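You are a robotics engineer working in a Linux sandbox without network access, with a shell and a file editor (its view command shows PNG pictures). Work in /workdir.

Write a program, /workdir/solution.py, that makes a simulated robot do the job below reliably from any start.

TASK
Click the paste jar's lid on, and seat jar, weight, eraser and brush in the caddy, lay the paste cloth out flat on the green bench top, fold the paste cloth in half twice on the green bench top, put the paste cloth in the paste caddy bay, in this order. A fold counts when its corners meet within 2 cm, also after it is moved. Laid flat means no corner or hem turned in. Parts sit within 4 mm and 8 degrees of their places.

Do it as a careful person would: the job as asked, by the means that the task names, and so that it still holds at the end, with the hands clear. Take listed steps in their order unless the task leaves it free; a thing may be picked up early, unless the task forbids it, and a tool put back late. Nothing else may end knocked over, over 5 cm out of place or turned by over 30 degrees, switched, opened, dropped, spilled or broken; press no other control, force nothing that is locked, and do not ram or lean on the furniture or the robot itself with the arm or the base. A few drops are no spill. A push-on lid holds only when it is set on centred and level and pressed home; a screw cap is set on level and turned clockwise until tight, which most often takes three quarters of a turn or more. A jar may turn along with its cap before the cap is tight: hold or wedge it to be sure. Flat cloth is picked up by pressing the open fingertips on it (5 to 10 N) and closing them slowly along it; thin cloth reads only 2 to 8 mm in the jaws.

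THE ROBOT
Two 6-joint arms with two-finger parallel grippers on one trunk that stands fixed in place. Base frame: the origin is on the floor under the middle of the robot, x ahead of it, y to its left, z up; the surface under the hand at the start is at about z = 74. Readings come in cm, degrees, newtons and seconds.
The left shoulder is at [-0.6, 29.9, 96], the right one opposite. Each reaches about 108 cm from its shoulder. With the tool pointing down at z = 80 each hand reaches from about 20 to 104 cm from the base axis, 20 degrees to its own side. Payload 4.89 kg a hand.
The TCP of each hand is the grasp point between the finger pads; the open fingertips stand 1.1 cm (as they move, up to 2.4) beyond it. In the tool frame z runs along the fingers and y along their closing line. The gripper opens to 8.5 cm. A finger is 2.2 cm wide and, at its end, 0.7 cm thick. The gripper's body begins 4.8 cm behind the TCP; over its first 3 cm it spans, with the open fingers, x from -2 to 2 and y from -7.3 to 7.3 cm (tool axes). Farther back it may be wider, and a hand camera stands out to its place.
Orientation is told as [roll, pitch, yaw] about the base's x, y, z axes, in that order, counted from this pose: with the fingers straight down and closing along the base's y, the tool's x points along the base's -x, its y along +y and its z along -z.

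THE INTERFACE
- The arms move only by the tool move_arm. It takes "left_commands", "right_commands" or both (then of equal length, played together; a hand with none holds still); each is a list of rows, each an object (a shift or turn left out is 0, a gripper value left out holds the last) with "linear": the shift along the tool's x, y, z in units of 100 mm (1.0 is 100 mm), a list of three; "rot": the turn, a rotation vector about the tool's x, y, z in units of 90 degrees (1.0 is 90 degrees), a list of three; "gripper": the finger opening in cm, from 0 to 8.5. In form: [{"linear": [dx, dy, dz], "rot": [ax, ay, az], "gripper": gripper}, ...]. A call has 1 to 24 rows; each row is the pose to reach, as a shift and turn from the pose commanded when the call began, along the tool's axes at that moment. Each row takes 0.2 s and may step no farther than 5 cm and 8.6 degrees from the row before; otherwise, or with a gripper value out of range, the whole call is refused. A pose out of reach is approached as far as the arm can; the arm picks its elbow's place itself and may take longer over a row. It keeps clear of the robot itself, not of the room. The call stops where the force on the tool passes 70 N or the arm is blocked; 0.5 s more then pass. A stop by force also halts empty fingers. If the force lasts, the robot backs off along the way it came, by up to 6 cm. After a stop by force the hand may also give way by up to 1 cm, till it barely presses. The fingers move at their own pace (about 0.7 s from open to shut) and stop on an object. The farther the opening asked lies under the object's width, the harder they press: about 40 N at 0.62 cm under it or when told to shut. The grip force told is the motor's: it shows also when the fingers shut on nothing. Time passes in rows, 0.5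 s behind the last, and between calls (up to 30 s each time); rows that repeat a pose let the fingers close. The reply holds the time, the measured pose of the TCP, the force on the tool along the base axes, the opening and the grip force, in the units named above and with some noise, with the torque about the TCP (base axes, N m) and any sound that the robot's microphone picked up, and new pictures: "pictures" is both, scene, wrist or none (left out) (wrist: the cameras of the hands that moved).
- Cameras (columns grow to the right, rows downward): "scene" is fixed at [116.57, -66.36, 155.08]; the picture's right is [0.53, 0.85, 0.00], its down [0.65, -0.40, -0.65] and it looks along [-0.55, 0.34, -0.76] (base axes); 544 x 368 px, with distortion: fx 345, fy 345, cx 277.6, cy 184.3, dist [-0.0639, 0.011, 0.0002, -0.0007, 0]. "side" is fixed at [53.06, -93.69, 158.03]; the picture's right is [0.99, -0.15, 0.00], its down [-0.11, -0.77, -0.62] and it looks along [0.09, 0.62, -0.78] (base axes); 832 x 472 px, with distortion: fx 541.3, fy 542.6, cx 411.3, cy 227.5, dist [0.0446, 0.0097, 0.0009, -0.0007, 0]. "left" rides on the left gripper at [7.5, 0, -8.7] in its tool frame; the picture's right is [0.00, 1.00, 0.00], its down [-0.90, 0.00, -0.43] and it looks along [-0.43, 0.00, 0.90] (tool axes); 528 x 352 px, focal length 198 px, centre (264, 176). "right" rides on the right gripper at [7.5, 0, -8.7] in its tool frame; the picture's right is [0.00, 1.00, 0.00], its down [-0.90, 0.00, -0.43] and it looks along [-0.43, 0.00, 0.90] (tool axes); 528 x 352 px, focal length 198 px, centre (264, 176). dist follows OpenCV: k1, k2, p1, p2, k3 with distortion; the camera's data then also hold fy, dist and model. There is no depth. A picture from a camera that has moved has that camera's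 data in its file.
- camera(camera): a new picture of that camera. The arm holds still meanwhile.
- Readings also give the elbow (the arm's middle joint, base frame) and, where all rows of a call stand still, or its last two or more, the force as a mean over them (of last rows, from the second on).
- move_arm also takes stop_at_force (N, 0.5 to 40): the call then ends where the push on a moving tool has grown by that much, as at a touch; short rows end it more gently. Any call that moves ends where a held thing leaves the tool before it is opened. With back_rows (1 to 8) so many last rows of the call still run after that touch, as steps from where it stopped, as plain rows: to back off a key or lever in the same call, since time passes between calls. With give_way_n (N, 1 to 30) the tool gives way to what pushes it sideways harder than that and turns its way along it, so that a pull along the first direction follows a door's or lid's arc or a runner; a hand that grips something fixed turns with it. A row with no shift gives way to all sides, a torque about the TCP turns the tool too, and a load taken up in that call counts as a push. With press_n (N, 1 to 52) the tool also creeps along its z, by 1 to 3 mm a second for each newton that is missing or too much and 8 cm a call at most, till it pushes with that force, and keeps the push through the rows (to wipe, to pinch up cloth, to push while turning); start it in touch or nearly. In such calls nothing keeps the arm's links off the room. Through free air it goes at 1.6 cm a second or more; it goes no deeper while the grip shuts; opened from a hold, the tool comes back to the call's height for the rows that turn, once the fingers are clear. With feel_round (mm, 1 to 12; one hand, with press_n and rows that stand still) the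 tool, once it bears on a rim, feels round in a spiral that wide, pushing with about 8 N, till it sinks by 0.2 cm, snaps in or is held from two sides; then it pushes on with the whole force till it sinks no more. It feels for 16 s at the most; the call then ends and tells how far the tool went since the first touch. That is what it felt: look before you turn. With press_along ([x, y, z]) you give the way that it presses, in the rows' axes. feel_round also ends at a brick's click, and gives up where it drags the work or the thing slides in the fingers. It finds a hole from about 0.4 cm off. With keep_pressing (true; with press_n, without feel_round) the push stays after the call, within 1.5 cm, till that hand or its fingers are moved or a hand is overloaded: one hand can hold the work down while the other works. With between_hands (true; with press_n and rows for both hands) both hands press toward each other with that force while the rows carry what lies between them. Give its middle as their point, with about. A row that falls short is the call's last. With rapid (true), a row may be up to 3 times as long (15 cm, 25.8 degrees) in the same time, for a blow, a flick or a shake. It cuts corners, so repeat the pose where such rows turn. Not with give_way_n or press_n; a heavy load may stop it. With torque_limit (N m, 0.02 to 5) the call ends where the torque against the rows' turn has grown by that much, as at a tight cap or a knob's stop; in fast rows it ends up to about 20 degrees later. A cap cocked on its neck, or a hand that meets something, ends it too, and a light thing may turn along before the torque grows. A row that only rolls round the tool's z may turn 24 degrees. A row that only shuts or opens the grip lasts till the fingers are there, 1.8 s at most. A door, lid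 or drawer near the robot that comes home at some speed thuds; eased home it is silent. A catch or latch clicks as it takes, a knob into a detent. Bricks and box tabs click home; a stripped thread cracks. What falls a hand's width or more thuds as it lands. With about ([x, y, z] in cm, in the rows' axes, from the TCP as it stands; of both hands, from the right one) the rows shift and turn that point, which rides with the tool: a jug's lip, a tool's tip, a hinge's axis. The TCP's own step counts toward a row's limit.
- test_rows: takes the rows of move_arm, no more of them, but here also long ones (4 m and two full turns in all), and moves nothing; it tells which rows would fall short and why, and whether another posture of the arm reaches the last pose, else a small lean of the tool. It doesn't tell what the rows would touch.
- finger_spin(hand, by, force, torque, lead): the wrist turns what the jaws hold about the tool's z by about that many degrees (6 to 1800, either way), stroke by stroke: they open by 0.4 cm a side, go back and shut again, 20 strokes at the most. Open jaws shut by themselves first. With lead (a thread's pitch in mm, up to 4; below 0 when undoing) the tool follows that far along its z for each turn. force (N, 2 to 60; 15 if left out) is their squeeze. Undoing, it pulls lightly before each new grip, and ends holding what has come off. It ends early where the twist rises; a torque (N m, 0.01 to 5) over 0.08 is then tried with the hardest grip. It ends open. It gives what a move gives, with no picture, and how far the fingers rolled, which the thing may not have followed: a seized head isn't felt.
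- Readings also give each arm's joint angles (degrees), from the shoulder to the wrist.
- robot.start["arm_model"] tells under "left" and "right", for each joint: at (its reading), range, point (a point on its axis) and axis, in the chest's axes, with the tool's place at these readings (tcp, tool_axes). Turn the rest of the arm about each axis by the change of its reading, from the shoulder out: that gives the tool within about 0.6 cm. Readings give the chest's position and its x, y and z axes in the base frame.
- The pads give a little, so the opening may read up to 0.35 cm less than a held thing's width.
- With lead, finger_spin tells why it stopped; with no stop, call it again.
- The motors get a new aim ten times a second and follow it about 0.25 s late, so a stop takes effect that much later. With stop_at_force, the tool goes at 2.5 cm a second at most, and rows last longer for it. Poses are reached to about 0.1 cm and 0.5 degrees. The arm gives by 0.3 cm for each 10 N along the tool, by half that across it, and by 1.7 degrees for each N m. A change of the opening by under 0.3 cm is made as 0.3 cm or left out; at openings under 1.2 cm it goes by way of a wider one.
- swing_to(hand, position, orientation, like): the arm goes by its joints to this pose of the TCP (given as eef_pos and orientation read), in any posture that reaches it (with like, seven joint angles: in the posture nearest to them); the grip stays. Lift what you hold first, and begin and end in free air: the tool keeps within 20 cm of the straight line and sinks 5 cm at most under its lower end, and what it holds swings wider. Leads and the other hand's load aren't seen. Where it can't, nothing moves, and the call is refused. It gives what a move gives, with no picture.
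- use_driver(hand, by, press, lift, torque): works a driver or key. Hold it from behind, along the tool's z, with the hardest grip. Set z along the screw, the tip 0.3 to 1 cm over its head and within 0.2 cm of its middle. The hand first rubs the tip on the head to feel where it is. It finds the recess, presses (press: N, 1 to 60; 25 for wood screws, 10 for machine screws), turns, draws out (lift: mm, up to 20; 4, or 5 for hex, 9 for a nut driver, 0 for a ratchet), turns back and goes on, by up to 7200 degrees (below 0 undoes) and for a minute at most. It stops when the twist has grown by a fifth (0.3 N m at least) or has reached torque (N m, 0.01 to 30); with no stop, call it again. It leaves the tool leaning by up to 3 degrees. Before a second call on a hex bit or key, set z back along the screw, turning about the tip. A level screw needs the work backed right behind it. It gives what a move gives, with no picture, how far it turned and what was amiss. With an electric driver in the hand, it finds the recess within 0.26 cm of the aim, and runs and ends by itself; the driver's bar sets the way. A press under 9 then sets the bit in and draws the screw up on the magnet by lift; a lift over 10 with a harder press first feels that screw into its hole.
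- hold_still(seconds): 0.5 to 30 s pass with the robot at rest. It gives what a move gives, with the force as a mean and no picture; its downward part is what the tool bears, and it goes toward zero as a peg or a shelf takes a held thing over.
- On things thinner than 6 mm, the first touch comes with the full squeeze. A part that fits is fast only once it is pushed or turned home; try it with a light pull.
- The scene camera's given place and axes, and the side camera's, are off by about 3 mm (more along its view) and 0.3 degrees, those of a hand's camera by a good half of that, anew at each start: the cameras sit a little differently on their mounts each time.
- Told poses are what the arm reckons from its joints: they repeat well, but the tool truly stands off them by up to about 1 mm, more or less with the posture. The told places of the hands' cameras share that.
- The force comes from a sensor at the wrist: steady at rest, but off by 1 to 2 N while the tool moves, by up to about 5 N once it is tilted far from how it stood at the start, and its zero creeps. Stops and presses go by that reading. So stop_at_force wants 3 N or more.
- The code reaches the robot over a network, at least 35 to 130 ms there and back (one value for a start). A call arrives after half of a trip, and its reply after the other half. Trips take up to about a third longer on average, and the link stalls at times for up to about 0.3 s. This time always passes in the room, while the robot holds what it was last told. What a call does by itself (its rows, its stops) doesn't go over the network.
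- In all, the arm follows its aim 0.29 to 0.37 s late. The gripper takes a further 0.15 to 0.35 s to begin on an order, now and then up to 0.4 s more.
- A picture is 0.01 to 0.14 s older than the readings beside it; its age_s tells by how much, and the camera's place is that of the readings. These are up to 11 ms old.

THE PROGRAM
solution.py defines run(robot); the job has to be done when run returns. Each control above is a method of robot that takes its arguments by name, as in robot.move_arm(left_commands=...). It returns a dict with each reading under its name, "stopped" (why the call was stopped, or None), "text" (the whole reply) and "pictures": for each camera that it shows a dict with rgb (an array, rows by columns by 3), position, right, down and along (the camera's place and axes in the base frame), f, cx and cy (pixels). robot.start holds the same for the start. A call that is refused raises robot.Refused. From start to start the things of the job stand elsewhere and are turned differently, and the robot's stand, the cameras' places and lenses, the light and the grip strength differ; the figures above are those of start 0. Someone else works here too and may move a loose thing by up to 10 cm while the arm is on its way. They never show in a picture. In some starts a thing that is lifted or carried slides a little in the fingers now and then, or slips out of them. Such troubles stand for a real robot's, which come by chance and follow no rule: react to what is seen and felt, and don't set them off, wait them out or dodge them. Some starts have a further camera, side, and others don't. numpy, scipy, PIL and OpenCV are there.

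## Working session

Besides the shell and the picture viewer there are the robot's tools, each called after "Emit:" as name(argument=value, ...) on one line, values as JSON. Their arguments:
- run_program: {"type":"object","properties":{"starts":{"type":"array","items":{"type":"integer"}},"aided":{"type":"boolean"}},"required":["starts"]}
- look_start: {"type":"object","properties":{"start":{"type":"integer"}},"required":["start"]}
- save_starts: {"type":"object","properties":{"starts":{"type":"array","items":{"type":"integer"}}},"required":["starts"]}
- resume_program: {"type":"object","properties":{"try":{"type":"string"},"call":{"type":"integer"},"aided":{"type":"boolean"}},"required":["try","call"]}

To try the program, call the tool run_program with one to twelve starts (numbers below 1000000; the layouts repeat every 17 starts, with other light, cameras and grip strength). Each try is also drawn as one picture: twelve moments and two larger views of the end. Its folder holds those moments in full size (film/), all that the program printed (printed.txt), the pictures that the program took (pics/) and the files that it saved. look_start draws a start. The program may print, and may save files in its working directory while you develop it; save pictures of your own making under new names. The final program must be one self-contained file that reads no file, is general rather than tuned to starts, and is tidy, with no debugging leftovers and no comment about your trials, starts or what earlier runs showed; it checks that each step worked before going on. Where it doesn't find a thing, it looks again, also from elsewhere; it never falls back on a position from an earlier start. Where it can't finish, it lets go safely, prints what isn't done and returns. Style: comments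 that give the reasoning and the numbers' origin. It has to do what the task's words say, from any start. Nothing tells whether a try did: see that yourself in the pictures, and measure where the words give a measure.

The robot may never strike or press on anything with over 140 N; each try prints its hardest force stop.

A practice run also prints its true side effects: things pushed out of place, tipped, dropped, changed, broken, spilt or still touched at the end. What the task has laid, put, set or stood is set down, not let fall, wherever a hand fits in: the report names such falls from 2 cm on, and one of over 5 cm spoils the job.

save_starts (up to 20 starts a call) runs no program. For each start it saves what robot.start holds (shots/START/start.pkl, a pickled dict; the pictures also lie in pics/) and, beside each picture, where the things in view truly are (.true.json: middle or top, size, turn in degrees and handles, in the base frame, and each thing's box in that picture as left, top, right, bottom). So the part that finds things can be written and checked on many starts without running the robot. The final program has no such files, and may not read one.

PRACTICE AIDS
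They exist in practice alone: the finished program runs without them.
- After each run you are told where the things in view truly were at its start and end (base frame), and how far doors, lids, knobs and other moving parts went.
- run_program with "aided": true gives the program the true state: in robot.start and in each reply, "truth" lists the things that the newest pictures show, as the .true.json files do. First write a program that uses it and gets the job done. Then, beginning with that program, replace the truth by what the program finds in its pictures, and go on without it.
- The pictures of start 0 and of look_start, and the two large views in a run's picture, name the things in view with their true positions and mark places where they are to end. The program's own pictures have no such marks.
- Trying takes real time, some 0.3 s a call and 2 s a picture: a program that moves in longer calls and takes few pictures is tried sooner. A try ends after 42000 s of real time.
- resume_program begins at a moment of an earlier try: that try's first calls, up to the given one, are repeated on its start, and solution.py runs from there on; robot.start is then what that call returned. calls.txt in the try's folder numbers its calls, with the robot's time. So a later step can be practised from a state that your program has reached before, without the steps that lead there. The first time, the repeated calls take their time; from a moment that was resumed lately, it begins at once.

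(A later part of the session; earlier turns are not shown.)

Emit:
run_program(starts=[468,491,492,493,494,495,496,497,498,499,500,501], aided=true)

```text
start 468: the program ran to its end; ended at 2002 s after 1071 calls; force stops 0; side effects: rinse tray was pushed out of place; paste cloth is still touched; picture: runs/041_start468/film.png
truly, at the start (base frame, cm): paste jar middle [76.3, -28.4, 76.4], turned -100.0 degrees; brass weight middle [72.1, -13.9, 76.1], turned -80.0 degrees; eraser middle [61.6, -41.5, 75.4], turned -149.0 degrees; paste brush middle [68.0, -26.6, 74.6], turned -38.0 degrees; jar lid middle [50.8, -42.9, 74.6], turned -5.0 degrees; paste cloth middle [69.2, -62.0, 76.1], its own corners [[69.8, -54.3, 74.5], [58.3, -63.8, 74.5], [63.3, -65.2, 78.3], [76.5, -64.0, 74.1]], 35% lying open; green bench top top [62.9, -75.7, 74.0], turned -135.0 degrees; paste caddy bay top [92.0, -35.3, 74.8], turned -135.0 degrees; letter k block middle [54.8, -72.1, 76.0], turned -135.0 degrees; drip tray middle [66.2, -58.6, 74.9], turned -139.0 degrees; letter m block middle [51.4, -75.4, 76.0], turned -135.0 degrees
truly, at the end (base frame, cm): paste jar middle [87.0, -49.9, 77.2], turned -90.0 degrees; brass weight middle [77.1, -40.0, 76.9], turned -94.0 degrees; eraser middle [82.0, -44.9, 76.2], turned -135.0 degrees; paste brush middle [78.6, -48.8, 76.8], turned -135.0 degrees; jar lid middle [87.0, -49.9, 79.5], turned 31.0 degrees; paste cloth middle [55.7, -47.8, 74.8], its own corners [[55.0, -63.4, 74.7], [48.1, -42.3, 74.1], [69.6, -45.0, 76.3], [46.6, -40.6, 74.1]], 46% lying open; green bench top top [62.9, -75.7, 74.0], turned -135.0 degrees; paste caddy bay top [92.0, -35.3, 74.8], turned -135.0 degrees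; letter k block middle [54.8, -72.1, 76.0], turned -135.0 degrees; drip tray middle [73.0, -65.3, 74.9], turned -139.0 degrees; letter o block middle [58.2, -75.4, 76.0], turned -135.0 degrees; letter m block middle [51.4, -75.4, 76.0], turned -135.0 degrees; letter r block middle [54.8, -78.8, 76.0], turned -135.0 degrees; type board middle [54.8, -78.8, 74.6], turned -135.0 degrees; type spacer middle [48.0, -78.8, 75.8], turned -135.0 degrees; paste caddy middle [88.4, -38.9, 75.7], turned -135.0 degrees
truly, parts that move: second right window handle turns from 0 (shut) to 90 (open) degrees: 0 at the start, 0 to 0 on the way, 0 at the end

start 491: the program ran to its end; ended at 1149 s after 648 calls; force stops 0; side effects: none; picture: runs/041_start491/film.png
truly, at the start (base frame, cm): paste jar middle [66.3, 44.8, 76.4], turned -174.0 degrees; brass weight middle [78.0, 15.2, 76.1], turned -62.0 degrees; eraser middle [71.7, -2.8, 75.4], turned 136.0 degrees; paste brush middle [61.9, 27.6, 74.6], turned -2.0 degrees; jar lid middle [69.9, 22.4, 74.6], turned 123.0 degrees; paste cloth middle [91.8, 5.2, 75.8], its own corners [[84.5, 9.8, 74.8], [80.9, -1.9, 74.1], [96.3, -4.4, 75.3], [100.3, 7.9, 74.5]], 46% lying open; green bench top top [98.0, -9.0, 74.0], turned -90.0 degrees; paste caddy bay top [90.0, 40.1, 74.8], turned -90.0 degrees; second right window handle middle [63.6, 67.8, 117.7], turned to 0.0 degrees (shut 0.0, open 90.0); letter k block middle [89.7, -12.2, 76.0], turned -90.0 degrees; letter m block middle [89.7, -17.0, 76.0], turned -90.0 degrees; type spacer middle [89.7, -21.8, 75.8], turned -90.0 degrees; paste caddy middle [90.0, 35.0, 75.7], turned -90.0 degrees
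truly, at the end (base frame, cm): paste jar middle [96.9, 26.2, 77.2], turned 162.0 degrees; brass weight middle [82.9, 26.2, 76.9], turned -88.0 degrees; eraser middle [89.6, 26.2, 76.2], turned 90.0 degrees; paste brush middle [90.0, 21.1, 76.8], turned -90.0 degrees; jar lid middle [96.9, 26.2, 79.5], turned 102.0 degrees; paste cloth middle [88.9, 39.8, 75.5], its own corners [[82.8, 46.6, 74.9], [83.7, 46.4, 75.3], [85.2, 46.7, 75.4], [84.2, 45.9, 75.5]], 27% lying open; green bench top top [98.0, -9.0, 74.0], turned -90.0 degrees; paste caddy bay top [90.0, 40.1, 74.8], turned -90.0 degrees; second right window handle middle [63.6, 67.8, 117.7], turned to 0.0 degrees (shut 0.0, open 90.0)
truly, parts that move: second right window handle turns from 0 (shut) to 90 (open) degrees: 0 at the start, 0 to 0 on the way, 0 at the end

start 492: the program ran to its end; ended at 602 s after 383 calls; force stops 0; side effects: none; picture: runs/041_start492/film.png
truly, at the start (base frame, cm): paste jar middle [90.1, -8.5, 76.4], turned -155.0 degrees; brass weight middle [58.4, -33.6, 76.1], turned -109.0 degrees; eraser middle [82.1, -23.3, 75.4], turned -100.0 degrees; paste brush middle [52.9, -46.3, 74.6], turned -68.0 degrees; jar lid middle [66.1, -27.9, 74.6], turned -102.0 degrees; paste cloth middle [73.7, -58.9, 75.8], its own corners [[73.4, -51.1, 74.5], [61.7, -60.1, 74.5], [75.1, -71.2, 77.0], [81.1, -61.4, 74.1]], 44% lying open; green bench top top [66.5, -72.1, 74.0], turned -135.0 degrees; paste caddy bay top [95.5, -31.7, 74.8], turned -135.0 degrees; letter k block middle [58.3, -68.5, 76.0], turned -135.0 degrees; drip tray middle [68.9, -55.4, 74.9], turned -133.0 degrees; letter m block middle [54.9, -71.9, 76.0], turned -135.0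 degrees; second right window handle middle [96.4, 6.6, 117.7], turned to 0.0 degrees (shut 0.0, open 90.0); type spacer middle [51.5, -75.3, 75.8], turned -135.0 degrees; letter o block middle [61.7, -71.9, 76.0], turned -135.0 degrees; letter r block middle [58.3, -75.3, 76.0], turned -135.0 degrees
truly, at the end (base frame, cm): paste jar middle [90.4, -46.3, 77.2], turned -173.0 degrees; brass weight middle [80.6, -36.5, 76.9], turned -105.0 degrees; eraser middle [85.6, -41.4, 76.2], turned -136.0 degrees; paste brush middle [82.2, -45.3, 76.8], turned -135.0 degrees; jar lid middle [90.4, -46.3, 79.5], turned -98.0 degrees; paste cloth middle [95.5, -32.0, 75.8], its own corners [[95.8, -24.4, 75.1], [95.7, -24.3, 75.2], [95.7, -24.1, 74.9], [96.3, -24.2, 75.0]], 23% lying open; green bench top top [66.5, -72.1, 74.0], turned -135.0 degrees; paste caddy bay top [95.5, -31.7, 74.8], turned -135.0 degrees; type spacer middle [51.5, -75.3, 75.8], turned -135.0 degrees; letter m block middle [54.9, -71.9, 76.0], turned -135.0 degrees; letter e block middle [54.9, -78.7, 76.0], turned -135.0 degrees; letter k block middle [58.3, -68.5, 76.0], turned -135.0 degrees; type chase middle [41.8, -87.6, 75.5], turned -135.0 degrees; letter r block middle [58.3, -75.3, 76.0], turned -135.0 degrees; type board middle [58.3, -75.3, 74.6], turned -135.0 degrees; letter o block middle [61.7, -71.9, 76.0], turned -135.0 degrees
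truly, parts that move: second right window handle turns from 0 (shut) to 90 (open) degrees: 0 at the start, 0 to 0 on the way, 0 at the end

start 493: the program ran to its end; ended at 524 s after 300 calls; force stops 0; side effects: none; picture: runs/041_start493/film.png
truly, at the start (base frame, cm): paste jar middle [76.4, -13.6, 76.4], turned 132.0 degrees; brass weight middle [75.6, -24.3, 76.1], turned -46.0 degrees; eraser middle [51.8, -52.8, 75.4], turned -99.0 degrees; paste brush middle [63.8, -26.1, 74.6], turned 152.0 degrees; jar lid middle [72.1, -30.5, 74.6], turned 140.0 degrees; paste cloth middle [65.7, -66.0, 75.9], its own corners [[66.5, -56.8, 74.5], [54.5, -67.3, 74.5], [59.5, -71.2, 76.0], [73.5, -69.7, 74.1]], 38% lying open; green bench top top [59.4, -79.2, 74.0], turned -135.0 degrees; paste caddy bay top [88.5, -38.8, 74.8], turned -135.0 degrees; second right window handle middle [89.4, -0.5, 117.7], turned to 0.0 degrees (shut 0.0, open 90.0); drip tray middle [62.7, -63.1, 74.9], turned -133.0 degrees; letter k block middle [51.3, -75.6, 76.0], turned -135.0 degrees; letter m block middle [47.9, -79.0, 76.0], turned -135.0 degrees
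truly, at the end (base frame, cm): paste jar middle [83.4, -53.5, 77.2], turned 108.0 degrees; brass weight middle [73.6, -43.6, 76.9], turned -48.0 degrees; eraser middle [78.5, -48.5, 76.2], turned -135.0 degrees; paste brush middle [75.0, -52.3, 76.8], turned -135.0 degrees; jar lid middle [83.4, -53.5, 79.5], turned 124.0 degrees; paste cloth middle [88.0, -39.4, 75.6], its own corners [[89.1, -31.5, 74.9], [89.1, -31.0, 75.2], [88.3, -30.9, 75.1], [88.9, -31.3, 75.1]], 26% lying open; green bench top top [59.4, -79.2, 74.0], turned -135.0 degrees; paste caddy bay top [88.5, -38.8, 74.8], turned -135.0 degrees; type spacer middle [44.5, -82.4, 75.8], turned -135.0 degrees; letter m block middle [47.9, -79.0, 76.0], turned -135.0 degrees; letter e block middle [47.9, -85.8, 76.0], turned -135.0 degrees; letter k block middle [51.3, -75.6, 76.0], turned -135.0 degrees; type chase middle [34.7, -94.7, 75.5], turned -135.0 degrees; letter r block middle [51.3, -82.4, 76.0], turned -135.0 degrees; type board middle [51.3, -82.4, 74.6], turned -135.0 degrees; letter o block middle [54.7, -79.0, 76.0], turned -135.0 degrees
truly, parts that move: second right window handle turns from 0 (shut) to 90 (open) degrees: 0 at the start, 0 to 0 on the way, 0 at the end

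start 494: the program ran to its end; ended at 576 s after 362 calls; force stops 0; side effects: none; picture: runs/041_start494/film.png
truly, at the start (base frame, cm): paste jar middle [73.3, 22.2, 76.4], turned -110.0 degrees; brass weight middle [73.2, 1.2, 76.1], turned 59.0 degrees; eraser middle [66.6, 31.8, 75.4], turned 1.0 degrees; paste brush middle [72.5, 45.3, 74.6], turned 152.0 degrees; jar lid middle [69.0, 12.6, 74.6], turned -31.0 degrees; paste cloth middle [92.9, 4.8, 76.0], its own corners [[87.1, 11.6, 74.5], [86.0, -3.9, 74.5], [94.3, -4.8, 76.6], [101.4, 8.6, 74.1]], 38% lying open; green bench top top [98.0, -9.0, 74.0], turned -90.0 degrees; paste caddy bay top [90.0, 40.1, 74.8], turned -90.0 degrees; second right window handle middle [63.6, 67.8, 117.7], turned to 0.0 degrees (shut 0.0, open 90.0); paste caddy middle [90.0, 35.0, 75.7], turned -90.0 degrees
truly, at the end (base frame, cm): paste jar middle [96.8, 26.2, 77.2], turned -120.0 degrees; brass weight middle [82.8, 26.2, 76.9], turned 62.0 degrees; eraser middle [89.7, 26.1, 76.2], turned -90.0 degrees; paste brush middle [90.1, 21.0, 76.8], turned -91.0 degrees; jar lid middle [96.8, 26.2, 79.5], turned -42.0 degrees; paste cloth middle [90.6, 40.1, 75.8], its own corners [[83.8, 44.9, 75.2], [85.2, 45.9, 75.0], [84.6, 45.8, 74.9], [84.2, 45.0, 75.5]], 24% lying open; green bench top top [98.0, -9.0, 74.0], turned -90.0 degrees; paste caddy bay top [90.0, 40.1, 74.8], turned -90.0 degrees; second right window handle middle [63.6, 67.8, 117.7], turned to 0.0 degrees (shut 0.0, open 90.0)
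truly, parts that move: second right window handle turns from 0 (shut) to 90 (open) degrees: 0 at the start, 0 to 0 on the way, 0 at the end

start 495: the program ran to its end; ended at 582 s after 344 calls; force stops 0; side effects: none; picture: runs/041_start495/film.png
truly, at the start (base frame, cm): paste jar middle [70.4, 33.2, 76.4], turned 74.0 degrees; brass weight middle [73.6, 20.4, 76.1], turned -116.0 degrees; eraser middle [73.8, 8.6, 75.4], turned -140.0 degrees; paste brush middle [61.3, 33.9, 74.6], turned 166.0 degrees; jar lid middle [64.5, 14.3, 74.6], turned -54.0 degrees; paste cloth middle [93.3, 5.0, 76.0], its own corners [[87.9, 10.7, 74.5], [85.6, -3.8, 74.5], [96.3, -4.8, 76.4], [101.0, 9.2, 75.8]], 42% lying open; green bench top top [98.0, -9.0, 74.0], turned -90.0 degrees; paste caddy bay top [90.0, 40.1, 74.8], turned -90.0 degrees; second right window handle middle [63.6, 67.8, 117.7], turned to 0.0 degrees (shut 0.0, open 90.0); letter m block middle [89.7, -17.0, 76.0], turned -90.0 degrees; letter k block middle [89.7, -12.2, 76.0], turned -90.0 degrees; type spacer middle [89.7, -21.8, 75.8], turned -90.0 degrees; letter r block middle [94.5, -17.0, 76.0], turned -90.0 degrees; letter o block middle [94.5, -12.2, 76.0], turned -90.0 degrees; letter e block middle [94.5, -21.8, 76.0], turned -90.0 degrees; type board middle [94.5, -17.0, 74.6], turned -90.0 degrees
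truly, at the end (base frame, cm): paste jar middle [96.8, 26.2, 77.2], turned 64.0 degrees; brass weight middle [82.8, 26.2, 76.9], turned -128.0 degrees; eraser middle [89.8, 26.2, 76.2], turned -89.0 degrees; paste brush middle [90.0, 21.0, 76.8], turned -90.0 degrees; jar lid middle [96.8, 26.2, 79.5], turned -60.0 degrees; paste cloth middle [89.7, 39.4, 75.4], its own corners [[84.7, 45.5, 75.4], [84.3, 46.1, 74.9], [84.4, 46.3, 75.0], [84.8, 46.0, 75.2]], 26% lying open; green bench top top [98.0, -9.0, 74.0], turned -90.0 degrees; paste caddy bay top [90.0, 40.1, 74.8], turned -90.0 degrees; second right window handle middle [63.6, 67.8, 117.7], turned to 0.0 degrees (shut 0.0, open 90.0)
truly, parts that move: second right window handle turns from 0 (shut) to 90 (open) degrees: 0 at the start, 0 to 0 on the way, 0 at the end; second right window sash turns from 0 (shut) to 80 (open) degrees: 0 at the start, 0 to 0 on the way, 0 at the end

start 496: the program ran to its end; ended at 742 s after 460 calls; force stops 0; side effects: none; picture: runs/041_start496/film.png
truly, at the start (base frame, cm): paste jar middle [69.4, 43.6, 76.4], turned 100.0 degrees; brass weight middle [69.9, -3.1, 76.1], turned 171.0 degrees; eraser middle [72.0, 3.1, 75.4], turned 69.0 degrees; paste brush middle [65.0, 25.6, 74.6], turned 170.0 degrees; jar lid middle [71.8, 15.3, 74.6], turned 179.0 degrees; paste cloth middle [93.0, 5.3, 76.0], its own corners [[87.6, 11.1, 74.5], [85.9, -3.8, 74.5], [92.6, -2.6, 76.9], [100.4, 8.8, 74.4]], 38% lying open; green bench top top [98.0, -9.0, 74.0], turned -90.0 degrees; paste caddy bay top [90.0, 40.1, 74.8], turned -90.0 degrees; second right window handle middle [63.6, 67.8, 117.7], turned to 0.0 degrees (shut 0.0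, open 90.0)
truly, at the end (base frame, cm): paste jar middle [96.8, 26.1, 77.2], turned 74.0 degrees; brass weight middle [82.9, 26.1, 76.9], turned -126.0 degrees; eraser middle [89.8, 26.1, 76.2], turned 91.0 degrees; paste brush middle [90.1, 21.0, 76.8], turned -90.0 degrees; jar lid middle [96.8, 26.1, 79.5], turned 171.0 degrees; paste cloth middle [89.9, 39.1, 75.4], its own corners [[84.5, 45.7, 75.0], [85.4, 46.1, 75.1], [84.7, 45.9, 75.1], [84.4, 45.6, 74.9]], 26% lying open; green bench top top [98.0, -9.0, 74.0], turned -90.0 degrees; paste caddy bay top [90.0, 40.1, 74.8], turned -90.0 degrees; second right window handle middle [63.6, 67.8, 117.7], turned to 0.0 degrees (shut 0.0, open 90.0)
truly, parts that move: second right window handle turns from 0 (shut) to 90 (open) degrees: 0 at the start, 0 to 0 on the way, 0 at the end

start 497: the program ran to its end; ended at 510 s after 318 calls; force stops 0; side effects: none; picture: runs/041_start497/film.png
truly, at the start (base frame, cm): paste jar middle [83.3, -10.4, 76.4], turned -155.0 degrees; brass weight middle [56.5, -38.2, 76.1], turned 136.0 degrees; eraser middle [66.4, -36.8, 75.4], turned 37.0 degrees; paste brush middle [72.5, -20.8, 74.6], turned -45.0 degrees; jar lid middle [72.3, -29.7, 74.6], turned 164.0 degrees; paste cloth middle [73.1, -58.6, 75.9], its own corners [[73.3, -50.8, 74.5], [61.4, -59.7, 74.5], [67.0, -64.0, 76.9], [80.1, -61.7, 74.1]], 38% lying open; green bench top top [66.5, -72.1, 74.0], turned -135.0 degrees; paste caddy bay top [95.5, -31.7, 74.8], turned -135.0 degrees; letter k block middle [58.3, -68.5, 76.0], turned -135.0 degrees; letter m block middle [54.9, -71.9, 76.0], turned -135.0 degrees; type spacer middle [51.5, -75.3, 75.8], turned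 -135.0 degrees; letter o block middle [61.7, -71.9, 76.0], turned -135.0 degrees; letter r block middle [58.3, -75.3, 76.0], turned -135.0 degrees; letter e block middle [54.9, -78.7, 76.0], turned -135.0 degrees; type board middle [58.3, -75.3, 74.6], turned -135.0 degrees; second right window handle middle [96.4, 6.6, 117.7], turned to 0.0 degrees (shut 0.0, open 90.0)
truly, at the end (base frame, cm): paste jar middle [90.5, -46.4, 77.2], turned -172.0 degrees; brass weight middle [80.6, -36.5, 76.9], turned 156.0 degrees; eraser middle [85.5, -41.3, 76.2], turned 45.0 degrees; paste brush middle [82.1, -45.2, 76.8], turned -135.0 degrees; jar lid middle [90.5, -46.4, 79.5], turned -175.0 degrees; paste cloth middle [95.2, -32.3, 75.7], its own corners [[95.9, -24.5, 74.9], [95.6, -24.1, 75.2], [96.1, -23.8, 75.1], [95.5, -24.1, 75.0]], 24% lying open; green bench top top [66.5, -72.1, 74.0], turned -135.0 degrees; paste caddy bay top [95.5, -31.7, 74.8], turned -135.0 degrees; type spacer middle [51.5, -75.3, 75.8], turned -135.0 degrees; letter m block middle [54.9, -71.9, 76.0], turned -135.0 degrees; letter e block middle [54.9, -78.7, 76.0], turned -135.0 degrees; letter k block middle [58.3, -68.5, 76.0], turned -135.0 degrees; type chase middle [41.8, -87.6, 75.5], turned -135.0 degrees; letter r block middle [58.3, -75.3, 76.0], turned -135.0 degrees; type board middle [58.3, -75.3, 74.6], turned -135.0 degrees; letter o block middle [61.7, -71.9, 76.0], turned -135.0 degrees
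truly, parts that move: second right window handle turns from 0 (shut) to 90 (open) degrees: 0 at the start, 0 to 0 on the way, 0 at the end

start 498: the program ran to its end; ended at 815 s after 552 calls; force stops 0; side effects: none; picture: runs/041_start498/film.png
truly, at the start (base frame, cm): paste jar middle [82.8, -20.5, 76.4], turned -27.0 degrees; brass weight middle [46.5, -51.9, 76.1], turned -118.0 degrees; eraser middle [73.4, -31.2, 75.4], turned 64.0 degrees; paste brush middle [53.0, -44.8, 74.6], turned -109.0 degrees; jar lid middle [64.7, -33.3, 74.6], turned 21.0 degrees; paste cloth middle [65.6, -65.4, 76.1], its own corners [[66.6, -57.0, 74.5], [54.5, -67.4, 74.5], [59.8, -71.1, 76.5], [73.8, -68.3, 75.8]], 35% lying open; green bench top top [59.4, -79.2, 74.0], turned -135.0 degrees; paste caddy bay top [88.5, -38.8, 74.8], turned -135.0 degrees; second right window handle middle [89.4, -0.5, 117.7], turned to 0.0 degrees (shut 0.0, open 90.0); letter k block middle [51.3, -75.6, 76.0], turned -135.0 degrees; letter m block middle [47.9, -79.0, 76.0], turned -135.0 degrees; type spacer middle [44.5, -82.4, 75.8], turned -135.0 degrees; letter o block middle [54.7, -79.0, 76.0], turned -135.0 degrees; drip tray middle [64.8, -63.5, 74.9], turned -139.0 degrees; letter r block middle [51.3, -82.4, 76.0], turned -135.0 degrees; type board middle [51.3, -82.4, 74.6], turned -135.0 degrees
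truly, at the end (base frame, cm): paste jar middle [83.5, -53.5, 77.2], turned -35.0 degrees; brass weight middle [73.5, -43.6, 76.9], turned -89.0 degrees; eraser middle [78.4, -48.4, 76.2], turned 45.0 degrees; paste brush middle [75.0, -52.3, 76.8], turned -135.0 degrees; jar lid middle [83.5, -53.5, 79.5], turned 29.0 degrees; paste cloth middle [87.8, -39.4, 75.6], its own corners [[88.3, -31.4, 74.9], [88.7, -31.1, 75.5], [88.6, -30.7, 75.1], [88.5, -31.2, 75.0]], 25% lying open; green bench top top [59.4, -79.2, 74.0], turned -135.0 degrees; paste caddy bay top [88.5, -38.8, 74.8], turned -135.0 degrees; type spacer middle [44.5, -82.4, 75.8], turned -135.0 degrees; letter m block middle [47.9, -79.0, 76.0], turned -135.0 degrees; letter e block middle [47.9, -85.8, 76.0], turned -135.0 degrees; letter k block middle [51.3, -75.6, 76.0], turned -135.0 degrees; type chase middle [34.7, -94.7, 75.5], turned -135.0 degrees; letter r block middle [51.3, -82.4, 76.0], turned -135.0 degrees; type board middle [51.3, -82.4, 74.6], turned -135.0 degrees; letter o block middle [54.7, -79.0, 76.0], turned -135.0 degrees
truly, parts that move: second right window handle turns from 0 (shut) to 90 (open) degrees: 0 at the start, 0 to 0 on the way, 0 at the end

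start 499: the program ran to its end; ended at 376 s after 324 calls; force stops 0; side effects: none; picture: runs/041_start499/film.png
truly, at the start (base frame, cm): paste jar middle [85.8, -12.2, 76.4], turned 177.0 degrees; brass weight middle [74.4, -18.5, 76.1], turned 173.0 degrees; eraser middle [61.8, -41.0, 75.4], turned 98.0 degrees; paste brush middle [54.9, -33.0, 74.6], turned -37.0 degrees; jar lid middle [68.5, -36.3, 74.6], turned -97.0 degrees; paste cloth middle [69.3, -56.2, 75.6], its own corners [[66.2, -52.3, 74.5], [55.8, -53.2, 74.1], [73.3, -69.3, 74.5], [82.7, -55.5, 74.6]], 49% lying open; green bench top top [66.5, -72.1, 74.0], turned -135.0 degrees; paste caddy bay top [95.5, -31.7, 74.8], turned -135.0 degrees; letter k block middle [58.3, -68.5, 76.0], turned -135.0 degrees; letter m block middle [54.9, -71.9, 76.0], turned -135.0 degrees; letter o block middle [61.7, -71.9, 76.0], turned -135.0 degrees; letter r block middle [58.3, -75.3, 76.0], turned -135.0 degrees; type spacer middle [51.5, -75.3, 75.8], turned -135.0 degrees; drip tray middle [72.9, -57.5, 74.9], turned -135.0 degrees; type board middle [58.3, -75.3, 74.6], turned -135.0 degrees; letter e block middle [54.9, -78.7, 76.0], turned -135.0 degrees
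truly, at the end (base frame, cm): paste jar middle [90.6, -46.5, 77.2], turned 157.0 degrees; brass weight middle [80.7, -36.5, 76.9], turned 162.0 degrees; eraser middle [85.5, -41.4, 76.2], turned 45.0 degrees; paste brush middle [82.1, -45.3, 76.9], turned -135.0 degrees; jar lid middle [90.6, -46.5, 79.5], turned -97.0 degrees; paste cloth middle [69.3, -56.2, 75.6], its own corners [[66.2, -52.3, 74.5], [55.8, -53.2, 74.1], [73.3, -69.3, 74.5], [82.7, -55.5, 74.6]], 49% lying open; green bench top top [66.5, -72.1, 74.0], turned -135.0 degrees; paste caddy bay top [95.5, -31.8, 74.8], turned -135.0 degrees; type spacer middle [51.5, -75.3, 75.8], turned -135.0 degrees; letter m block middle [54.9, -71.9, 76.0], turned -135.0 degrees; letter e block middle [54.9, -78.7, 76.0], turned -135.0 degrees; type chase middle [41.8, -87.6, 75.5], turned -135.0 degrees; letter k block middle [58.3, -68.5, 76.0], turned -135.0 degrees; letter r block middle [58.3, -75.3, 76.0], turned -135.0 degrees; type board middle [58.3, -75.3, 74.6], turned -135.0 degrees; letter o block middle [61.7, -71.9, 76.0], turned -135.0 degrees
truly, parts that move: second right window handle turns from 0 (shut) to 90 (open) degrees: 0 at the start, 0 to 0 on the way, 0 at the end
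Stopped: the brush was not found. Not done: seat the brush; lay the cloth out, fold it twice and put it in the bay.

start 500: the program ran to its end; ended at 1176 s after 770 calls; force stops 0; side effects: none; picture: runs/041_start500/film.png
truly, at the start (base frame, cm): paste jar middle [85.5, -9.5, 76.4], turned -24.0 degrees; brass weight middle [73.1, -29.3, 76.1], turned -139.0 degrees; eraser middle [59.8, -43.3, 75.4], turned -147.0 degrees; paste brush middle [64.1, -25.0, 74.6], turned -32.0 degrees; jar lid middle [68.6, -38.6, 74.6], turned -93.0 degrees; paste cloth middle [73.7, -52.9, 75.7], its own corners [[69.2, -49.0, 75.4], [63.6, -46.4, 77.8], [74.8, -67.5, 74.5], [84.7, -55.4, 74.5]], 47% lying open; green bench top top [70.0, -68.6, 74.0], turned -135.0 degrees; paste caddy bay top [99.1, -28.2, 74.8], turned -135.0 degrees; letter m block middle [58.5, -68.4, 76.0], turned -135.0 degrees; letter k block middle [61.9, -65.0, 76.0], turned -135.0 degrees; type spacer middle [55.1, -71.8, 75.8], turned -135.0 degrees; letter r block middle [61.9, -71.8, 76.0], turned -135.0 degrees; letter o block middle [65.3, -68.4, 76.0], turned -135.0 degrees; letter e block middle [58.5, -75.2, 76.0], turned -135.0 degrees; type board middle [61.9, -71.8, 74.6], turned -135.0 degrees; letter t block middle [61.9, -78.6, 76.0], turned -135.0 degrees
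truly, at the end (base frame, cm): paste jar middle [94.0, -42.8, 77.2], turned -40.0 degrees; brass weight middle [84.1, -32.9, 76.9], turned -132.0 degrees; eraser middle [89.0, -37.8, 76.2], turned -135.0 degrees; paste brush middle [85.6, -41.7, 76.8], turned -135.0 degrees; jar lid middle [94.0, -42.8, 79.5], turned -42.0 degrees; paste cloth middle [98.8, -28.5, 75.7], its own corners [[99.3, -20.0, 74.9], [99.3, -20.4, 75.1], [99.6, -20.2, 75.2], [99.7, -20.5, 75.4]], 24% lying open; green bench top top [70.0, -68.6, 74.0], turned -135.0 degrees; paste caddy bay top [99.1, -28.2, 74.8], turned -135.0 degrees; type spacer middle [55.1, -71.8, 75.8], turned -135.0 degrees; letter m block middle [58.5, -68.4, 76.0], turned -135.0 degrees; type chase middle [45.3, -84.1, 75.5], turned -135.0 degrees; letter e block middle [58.5, -75.2, 76.0], turned -135.0 degrees; letter k block middle [61.9, -65.0, 76.0], turned -135.0 degrees; letter r block middle [61.9, -71.8, 76.0], turned -135.0 degrees; type board middle [61.9, -71.8, 74.6], turned -135.0 degrees; letter o block middle [65.3, -68.4, 76.0], turned -135.0 degrees
truly, parts that move: second right window handle turns from 0 (shut) to 90 (open) degrees: 0 at the start, 0 to 0 on the way, 0 at the end

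start 501: the program ran to its end; ended at 786 s after 535 calls; force stops 0; side effects: none; picture: runs/041_start501/film.png
truly, at the start (base frame, cm): paste jar middle [87.0, -18.0, 76.4], turned -37.0 degrees; brass weight middle [75.4, -17.1, 76.1], turned 174.0 degrees; eraser middle [59.2, -37.0, 75.4], turned -107.0 degrees; paste brush middle [63.8, -23.7, 74.6], turned 113.0 degrees; jar lid middle [71.7, -29.1, 74.6], turned 7.0 degrees; paste cloth middle [73.4, -58.8, 75.9], its own corners [[73.5, -50.9, 74.5], [61.7, -60.0, 74.5], [67.9, -64.5, 76.8], [80.7, -62.1, 74.5]], 39% lying open; green bench top top [66.5, -72.1, 74.0], turned -135.0 degrees; paste caddy bay top [95.5, -31.7, 74.8], turned -135.0 degrees; letter k block middle [58.3, -68.5, 76.0], turned -135.0 degrees; letter m block middle [54.9, -71.9, 76.0], turned -135.0 degrees; type spacer middle [51.5, -75.3, 75.8], turned -135.0 degrees; letter o block middle [61.7, -71.9, 76.0], turned -135.0 degrees; letter r block middle [58.3, -75.3, 76.0], turned -135.0 degrees; letter e block middle [54.9, -78.7, 76.0], turned -135.0 degrees; type board middle [58.3, -75.3, 74.6], turned -135.0 degrees; drip tray middle [70.9, -56.0, 74.9], turned -130.0 degrees
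truly, at the end (base frame, cm): paste jar middle [90.5, -46.4, 77.2], turned -25.0 degrees; brass weight middle [80.6, -36.4, 76.9], turned 164.0 degrees; eraser middle [85.6, -41.3, 76.2], turned -135.0 degrees; paste brush middle [82.2, -45.3, 76.8], turned -135.0 degrees; jar lid middle [90.5, -46.4, 79.6], turned 66.0 degrees; paste cloth middle [94.3, -32.0, 75.5], its own corners [[95.9, -23.4, 75.4], [95.9, -23.6, 74.9], [96.3, -24.3, 75.1], [96.6, -23.8, 75.3]], 26% lying open; green bench top top [66.5, -72.1, 74.0], turned -135.0 degrees; paste caddy bay top [95.5, -31.7, 74.8], turned -135.0 degrees; type spacer middle [51.5, -75.3, 75.8], turned -135.0 degrees; letter m block middle [54.9, -71.9, 76.0], turned -135.0 degrees; letter e block middle [54.9, -78.7, 76.0], turned -135.0 degrees; letter k block middle [58.3, -68.5, 76.0], turned -135.0 degrees; type chase middle [41.8, -87.6, 75.5], turned -135.0 degrees; letter r block middle [58.3, -75.3, 76.0], turned -135.0 degrees; type board middle [58.3, -75.3, 74.6], turned -135.0 degrees; letter o block middle [61.7, -71.9, 76.0], turned -135.0 degrees
truly, parts that move: second right window handle turns from 0 (shut) to 90 (open) degrees: 0 at the start, 0 to 0 on the way, 0 at the end
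```

```bash
cd /workdir; for s in 468 491 499 500; do echo == $s; grep -E "TROUBLE|LAID|FOLD|OVER|BAY|ABORT|eye" runs/041_start$s/log.txt | cut -c1-200; done
```

```text
== 468
TROUBLE Trouble('the brush was missed')
eye {'right': 0.6760833333333334, 'left': 0.0}
LAID area 0.37 lack 9.0 side 13.9 idle 0 | [[39.2 -28.6 0.5] [37.7 -43.5 0.5] [42.7 -41.1 4.3] [51.1 -30.8 0.1]] 0.35 5.1
LAID area 0.71 lack 9.0 side 21.7 idle 0 | [[16.7 -18.8 0.1] [21.6 -32.9 2.0] [5.4 -40.8 2.1] [-3.0 -33.5 -0.8]] 0.66 2.8
LAID area 1.07 lack -0.0 side 25.6 idle 1 | [[25.7 -22.1 0.2] [-0.1 -21.6 0.2] [-0.2 -47.2 0.1] [25.2 -47.4 0.6]] 1.0 0.6
LAID area 1.07 lack 0.0 side 25.4 idle 0 | [[27.5 -22.2 0.2] [1.8 -22.0 0.2] [1.9 -47.4 0.1] [27.3 -47.6 0.6]] 1.0 0.6
FOLD1 [13.2 26.2] | [[3.3 -22.3 0.1] [3.6 -22.3 0.4] [4.0 -47.5 0.3] [3.4 -47.8 0.1]] 0.51 1.2
OVER [[4.9, -14.6], [-1.9, -39.5]] | 25.5 [  1.7 -27.1] [[3.0 12.3 0.1] [3.3 12.2 0.4] [-3.0 -12.2 -0.3] [-3.3 -12.3 -0.9]] 0.52
FOLD2 [13.4 13.9] | 1.1 [  5.7 -13.6] [[-0.5 -0.0 0.1] [-0.2 -0.0 0.2] [0.1 0.0 0.5] [0.5 0.0 0.6]] 0.27
TROUBLE Trouble('the cloth does not slide as it should')
LAID area 0.25 lack 11.9 side 12.8 idle 0 | [[1.6 -13.9 0.1] [1.8 -13.7 0.2] [2.0 -13.5 0.5] [2.3 -13.3 0.7]] 0.26 2.8
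LAID area 0.42 lack 11.6 side 19.7 idle 0 | [[10.1 -27.6 0.1] [6.3 -29.0 0.1] [28.7 -30.0 0.2] [28.5 -31.5 3.0]] 0.38 3.3
LAID area 0.50 lack 10.0 side 18.6 idle 1 | [[22.4 -44.7 0.1] [5.2 -28.0 2.9] [21.9 -21.0 0.3] [23.4 -20.1 0.1]] 0.48 3.4
LAID area 0.57 lack 9.0 side 22.9 idle 1 | [[22.6 -20.3 0.8] [13.0 -35.5 0.1] [27.9 -44.3 0.3] [25.7 -45.4 0.4]] 0.52 3.3
LAID area 0.51 lack 10.0 side 15.1 idle 1 | [[24.6 -47.6 0.6] [3.8 -34.3 0.1] [24.7 -21.6 2.7] [6.0 -34.3 0.1]] 0.47 2.9
LAID area 0.42 lack 9.6 side 15.8 idle 0 | [[7.2 -39.4 0.1] [30.6 -35.6 1.9] [9.8 -23.9 0.1] [23.9 -33.6 2.8]] 0.4 3.9
LAID area 0.51 lack 10.9 side 20.9 idle 0 | [[24.1 -34.1 4.2] [8.5 -46.1 0.9] [-4.4 -26.9 -0.5] [10.6 -46.8 0.3]] 0.49 4.2
LAID area 0.56 lack 10.2 side 22.6 idle 1 | [[2.3 -45.7 0.1] [27.7 -46.0 0.5] [24.3 -23.1 4.1] [19.6 -46.9 0.6]] 0.52 4.1
LAID area 0.96 lack 3.4 side 26.3 idle 1 | [[2.0 -22.3 0.5] [27.1 -23.1 0.5] [24.3 -47.1 3.3] [1.9 -41.7 0.4]] 0.9 3.3
LAID area 0.99 lack 2.3 side 25.0 idle 1 | [[5.6 -17.0 0.1] [-0.1 -41.7 0.1] [24.5 -47.0 0.3] [25.7 -22.3 0.1]] 0.92 3.2
LAID area 1.09 lack 0.0 side 25.8 idle 2 | [[26.3 -22.0 0.1] [26.1 -47.2 1.2] [1.0 -47.4 0.5] [0.5 -22.0 0.1]] 1.0 1.2
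LAID area 1.08 lack 0.0 side 25.2 idle 0 | [[27.4 -22.1 0.1] [26.8 -47.3 1.1] [1.7 -47.2 0.4] [1.7 -21.8 0.1]] 1.0 1.1
FOLD1 [13.1 25.6] | [[3.1 -22.5 0.1] [4.1 -47.9 0.1] [4.2 -47.4 0.8] [3.0 -22.7 0.2]] 0.51 1.4
OVER [[5.0, -14.7], [-1.9, -39.4]] | 25.3 [  1.6 -27. ] [[3.3 12.2 0.1] [-3.2 -12.3 -0.9] [-3.2 -11.9 0.6] [3.1 11.9 0.2]] 0.52
FOLD2 [13.  14.8] | 1.6 [  5.3 -14. ] [[0.5 0.3 0.1] [0.1 0.0 0.9] [-0.9 -0.4 0.3] [0.4 0.1 0.2]] 0.27
TROUBLE Trouble('the cloth does not slide as it should')
LAID area 0.29 lack 8.8 side 12.1 idle 0 | [[2.3 -13.3 0.1] [2.0 -14.1 1.2] [1.5 -14.7 0.3] [2.2 -13.6 0.2]] 0.27 2.6
LAID area 0.42 lack 10.6 side 16.1 idle 0 | [[14.6 -27.9 0.7] [29.1 -26.9 0.3] [24.5 -25.0 0.9] [12.2 -29.0 0.1]] 0.36 3.1
LAID area 0.52 lack 7.9 side 23.2 idle 0 | [[24.1 -25.5 0.1] [0.7 -34.6 0.1] [1.6 -29.7 0.7] [13.4 -30.6 0.4]] 0.49 2.1
LAID area 0.47 lack 11.5 side 25.7 idle 1 | [[23.0 -21.2 2.4] [2.5 -33.6 0.1] [23.6 -46.3 0.7] [22.1 -34.4 0.1]] 0.45 4.3
LAID area 0.45 lack 9.7 side 21.8 idle 2 | [[27.0 -46.8 0.7] [8.0 -35.8 0.2] [26.8 -24.2 1.6] [7.7 -33.1 0.1]] 0.42 3.1
LAID area 0.43 lack 8.6 side 20.3 idle 0 | [[7.0 -40.2 1.2] [24.6 -36.5 2.4] [13.3 -21.4 0.5] [23.4 -34.5 2.3]] 0.38 3.0
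LAID area 0.49 lack 9.3 side 24.7 idle 1 | [[25.8 -45.5 0.9] [5.8 -35.8 0.1] [22.8 -21.9 2.3] [3.6 -35.7 0.1]] 0.46 3.1
== 491
eye {'left': 0.0}
LAID area 0.50 lack 8.9 side 15.5 idle 0 | [[30.4 -30.7 0.8] [26.8 -42.5 0.1] [42.1 -45.1 1.3] [46.2 -32.6 0.5]] 0.47 5.3
LAID area 0.34 lack 10.5 side 12.3 idle 0 | [[16.1 -36.3 2.5] [13.0 -40.4 1.3] [10.5 -39.6 0.8] [19.2 -25.1 1.5]] 0.3 5.8
LAID area 0.55 lack 9.4 side 25.8 idle 0 | [[21.4 -24.9 0.1] [29.3 -33.7 2.1] [10.2 -25.0 0.1] [-1.0 -36.3 0.4]] 0.51 2.6
LAID area 0.57 lack 7.7 side 16.8 idle 1 | [[12.7 -43.2 0.2] [25.3 -53.3 0.5] [13.6 -30.3 0.3] [24.1 -21.1 1.0]] 0.51 4.6
LAID area 0.42 lack 12.1 side 19.3 idle 0 | [[17.8 -44.3 0.1] [4.6 -35.3 0.1] [22.6 -37.7 0.8] [15.7 -34.2 0.7]] 0.39 3.3
LAID area 0.38 lack 8.5 side 18.0 idle 1 | [[12.1 -34.6 0.1] [24.5 -43.4 0.1] [16.4 -29.1 0.1] [25.8 -31.7 0.1]] 0.34 6.7
LAID area 0.49 lack 10.1 side 22.7 idle 2 | [[4.8 -38.0 0.1] [23.8 -23.7 2.1] [13.8 -36.3 0.8] [20.4 -40.0 1.4]] 0.44 5.1
LAID area 0.42 lack 11.9 side 23.6 idle 1 | [[13.6 -39.5 0.1] [30.6 -46.6 0.3] [17.9 -35.8 1.2] [26.1 -30.9 0.1]] 0.37 4.4
LAID area 0.49 lack 12.4 side 21.2 idle 2 | [[7.5 -37.9 0.1] [26.8 -23.9 2.6] [15.3 -37.4 0.2] [21.6 -43.8 0.4]] 0.43 3.8
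LAID area 0.44 lack 12.5 side 24.2 idle 0 | [[21.5 -35.6 2.3] [5.0 -30.5 0.1] [-1.7 -36.7 -4.7] [5.8 -42.0 1.5]] 0.42 2.9
LAID area 0.74 lack 10.5 side 25.0 idle 1 | [[25.8 -27.1 3.5] [7.5 -29.0 0.1] [17.8 -52.3 0.2] [17.4 -39.1 0.1]] 0.69 3.5
LAID area 0.87 lack 2.1 side 25.8 idle 1 | [[20.0 -22.0 0.1] [-1.7 -23.1 -4.9] [-1.5 -48.3 -4.5] [20.4 -47.3 0.1]] 0.86 0.7
LAID area 1.06 lack -0.0 side 25.6 idle 0 | [[27.3 -22.6 0.1] [1.9 -23.3 0.1] [2.3 -48.7 0.1] [27.6 -48.0 0.1]] 0.99 0.7
FOLD1 [13.3 26.5] | [[1.5 -22.9 0.1] [2.0 -23.1 0.3] [4.0 -48.4 0.4] [3.5 -48.0 0.1]] 0.52 1.3
OVER [[4.9, -22.9], [-2.1, -47.9]] | 25.6 [  2.  -35.5] [[3.1 12.4 0.2] [3.6 12.0 0.3] [-3.2 -12.4 0.2] [-3.5 -11.9 0.0]] 0.52
FOLD2 [13.3 13.5] | 1.9 [  6. -22.] [[-0.2 0.6 0.1] [0.3 0.2 0.3] [-0.1 -0.3 1.5] [0.0 -0.4 1.7]] 0.27
OVER [[-1.6, -21.0], [1.6, -33.9]] | 1.5 [ -0.9 -21.2] [[-0.7 0.1 0.1] [-0.1 0.1 0.2] [0.7 0.4 0.4] [0.0 -0.6 0.5]] 0.27
OVER [[-2.4, -20.9], [1.1, -33.9]] | 1.6 [ -1.6 -21.2] [[-0.7 0.1 -0.1] [-0.1 0.1 0.2] [0.8 0.5 0.4] [-0.1 -0.7 0.4]] 0.27
BAY [array([12.8, 13.2]), array([-1., -0.])] | 2.5 [26.1  5.8] [[-1.2 0.2 0.9] [-0.3 0.0 1.3] [1.2 0.3 1.4] [0.2 -0.5 1.5]] 0.27
== 499
TROUBLE Trouble('stopped in row 7 (right hand): the held thing left the tool')
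TROUBLE Trouble('stopped in row 6 (right hand): the held thing left the tool')
TROUBLE Trouble('the brush was not found')
TROUBLE Trouble('the brush was not found')
TROUBLE Trouble('the brush was not found')
TROUBLE Trouble('the brush was not found')
TROUBLE Trouble('the brush was not found')
ABORT the brush was not found
== 500
TROUBLE Trouble('the eraser was missed')
eye {'right': 0.0}
LAID area 0.50 lack 11.0 side 24.2 idle 0 | [[30.9 -36.1 1.4] [25.1 -38.2 3.9] [47.9 -45.5 0.5] [46.5 -29.6 0.5]] 0.48 4.8
LAID area 0.48 lack 14.1 side 23.6 idle 0 | [[5.3 -33.9 0.6] [-0.8 -43.5 1.6] [11.1 -24.1 0.1] [22.9 -36.4 3.1]] 0.45 3.1
TROUBLE Trouble('the cloth does not slide as it should')
LAID area 0.44 lack 13.1 side 17.5 idle 1 | [[8.9 -30.2 0.5] [-0.9 -22.8 1.1] [16.8 -37.3 0.1] [1.8 -46.7 3.4]] 0.46 3.4
LAID area 0.75 lack 6.5 side 25.7 idle 2 | [[9.3 -46.4 0.1] [28.4 -45.4 0.2] [27.1 -24.2 0.1] [1.7 -26.4 0.3]] 0.71 3.6
LAID area 0.86 lack 2.5 side 25.6 idle 1 | [[19.9 -48.5 0.1] [20.8 -22.9 0.1] [-0.7 -22.5 -4.7] [-1.1 -48.0 -4.9]] 0.84 0.6
LAID area 1.06 lack -0.0 side 25.6 idle 0 | [[27.0 -48.2 0.1] [27.8 -22.6 0.1] [2.2 -22.2 0.1] [1.6 -47.7 0.1]] 1.0 0.6
FOLD1 [14.2 26.7] | [[3.7 -48.3 0.1] [0.3 -22.9 0.1] [5.1 -25.2 0.2] [1.9 -45.7 0.1]] 0.52 2.5
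TROUBLE Trouble('the first fold is out of true')
LAID area 0.56 lack 6.4 side 22.9 idle 0 | [[3.7 -48.3 0.1] [0.3 -22.9 0.1] [5.1 -25.2 0.2] [1.9 -45.7 0.1]] 0.52 2.5
LAID area 0.57 lack 8.7 side 22.9 idle 1 | [[28.4 -47.7 0.6] [26.2 -22.7 0.3] [9.6 -33.3 0.1] [28.9 -44.6 2.1]] 0.54 2.5
TROUBLE Trouble('the cloth does not slide as it should')
LAID area 0.52 lack 7.6 side 22.2 idle 2 | [[1.5 -20.9 0.1] [1.3 -46.0 0.3] [17.5 -40.2 0.1] [-0.0 -24.3 0.3]] 0.53 2.0
LAID area 0.93 lack 5.3 side 18.7 idle 0 | [[14.0 -18.1 0.1] [22.6 -34.7 0.2] [11.5 -52.2 0.3] [-2.9 -33.8 -4.8]] 0.9 2.0
LAID area 0.85 lack 2.5 side 25.4 idle 1 | [[-1.7 -23.1 -4.9] [18.9 -23.2 2.2] [20.2 -47.2 0.6] [-1.5 -48.5 -4.6]] 0.84 2.2
LAID area 1.07 lack 0.3 side 25.8 idle 1 | [[2.1 -22.9 0.1] [26.6 -23.4 2.2] [27.7 -47.5 0.5] [2.2 -48.5 0.1]] 0.98 2.2
TROUBLE Trouble('the right hand could not get where it was needed')
LAID area 1.02 lack 0.5 side 25.2 idle 0 | [[-1.5 -22.7 -0.3] [22.9 -23.1 2.2] [24.3 -47.1 0.5] [-1.2 -48.4 0.0]] 0.99 2.2
LAID area 1.08 lack 0.1 side 25.2 idle 1 | [[26.9 -22.6 0.1] [1.7 -23.1 0.4] [1.5 -48.2 0.1] [27.2 -48.2 0.1]] 1.0 0.6
LAID area 1.07 lack 0.1 side 25.2 idle 0 | [[27.6 -22.4 0.1] [2.5 -23.0 0.4] [2.2 -48.1 0.1] [27.9 -48.1 0.1]] 0.99 0.6
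FOLD1 [13.1 26.2] | [[3.6 -22.0 0.1] [3.9 -22.2 0.3] [3.2 -47.5 0.3] [2.9 -47.7 0.1]] 0.53 1.2
OVER [[4.8, -22.7], [-1.8, -47.7]] | 25.7 [  1.8 -35.3] [[3.2 12.5 0.1] [3.4 12.2 0.3] [-3.2 -12.3 -0.2] [-3.4 -12.4 -0.5]] 0.52
FOLD2 [13.3 13.4] | 0.6 [  5.7 -21.9] [[-0.2 0.1 0.1] [0.0 -0.1 0.3] [-0.2 -0.1 0.4] [0.3 0.1 0.5]] 0.27
OVER [[-1.6, -20.8], [1.6, -34.0]] | 0.5 [ -1.  -21.3] [[-0.1 -0.1 0.1] [0.2 -0.1 0.3] [-0.2 0.0 0.4] [0.0 0.2 0.5]] 0.27
BAY [array([12.7, 13. ]), array([ 0.1, -0.8])] | 0.8 [26.8  5.7] [[-0.3 0.1 0.9] [-0.0 -0.2 1.1] [0.0 0.1 1.2] [0.3 -0.0 1.4]] 0.24
```

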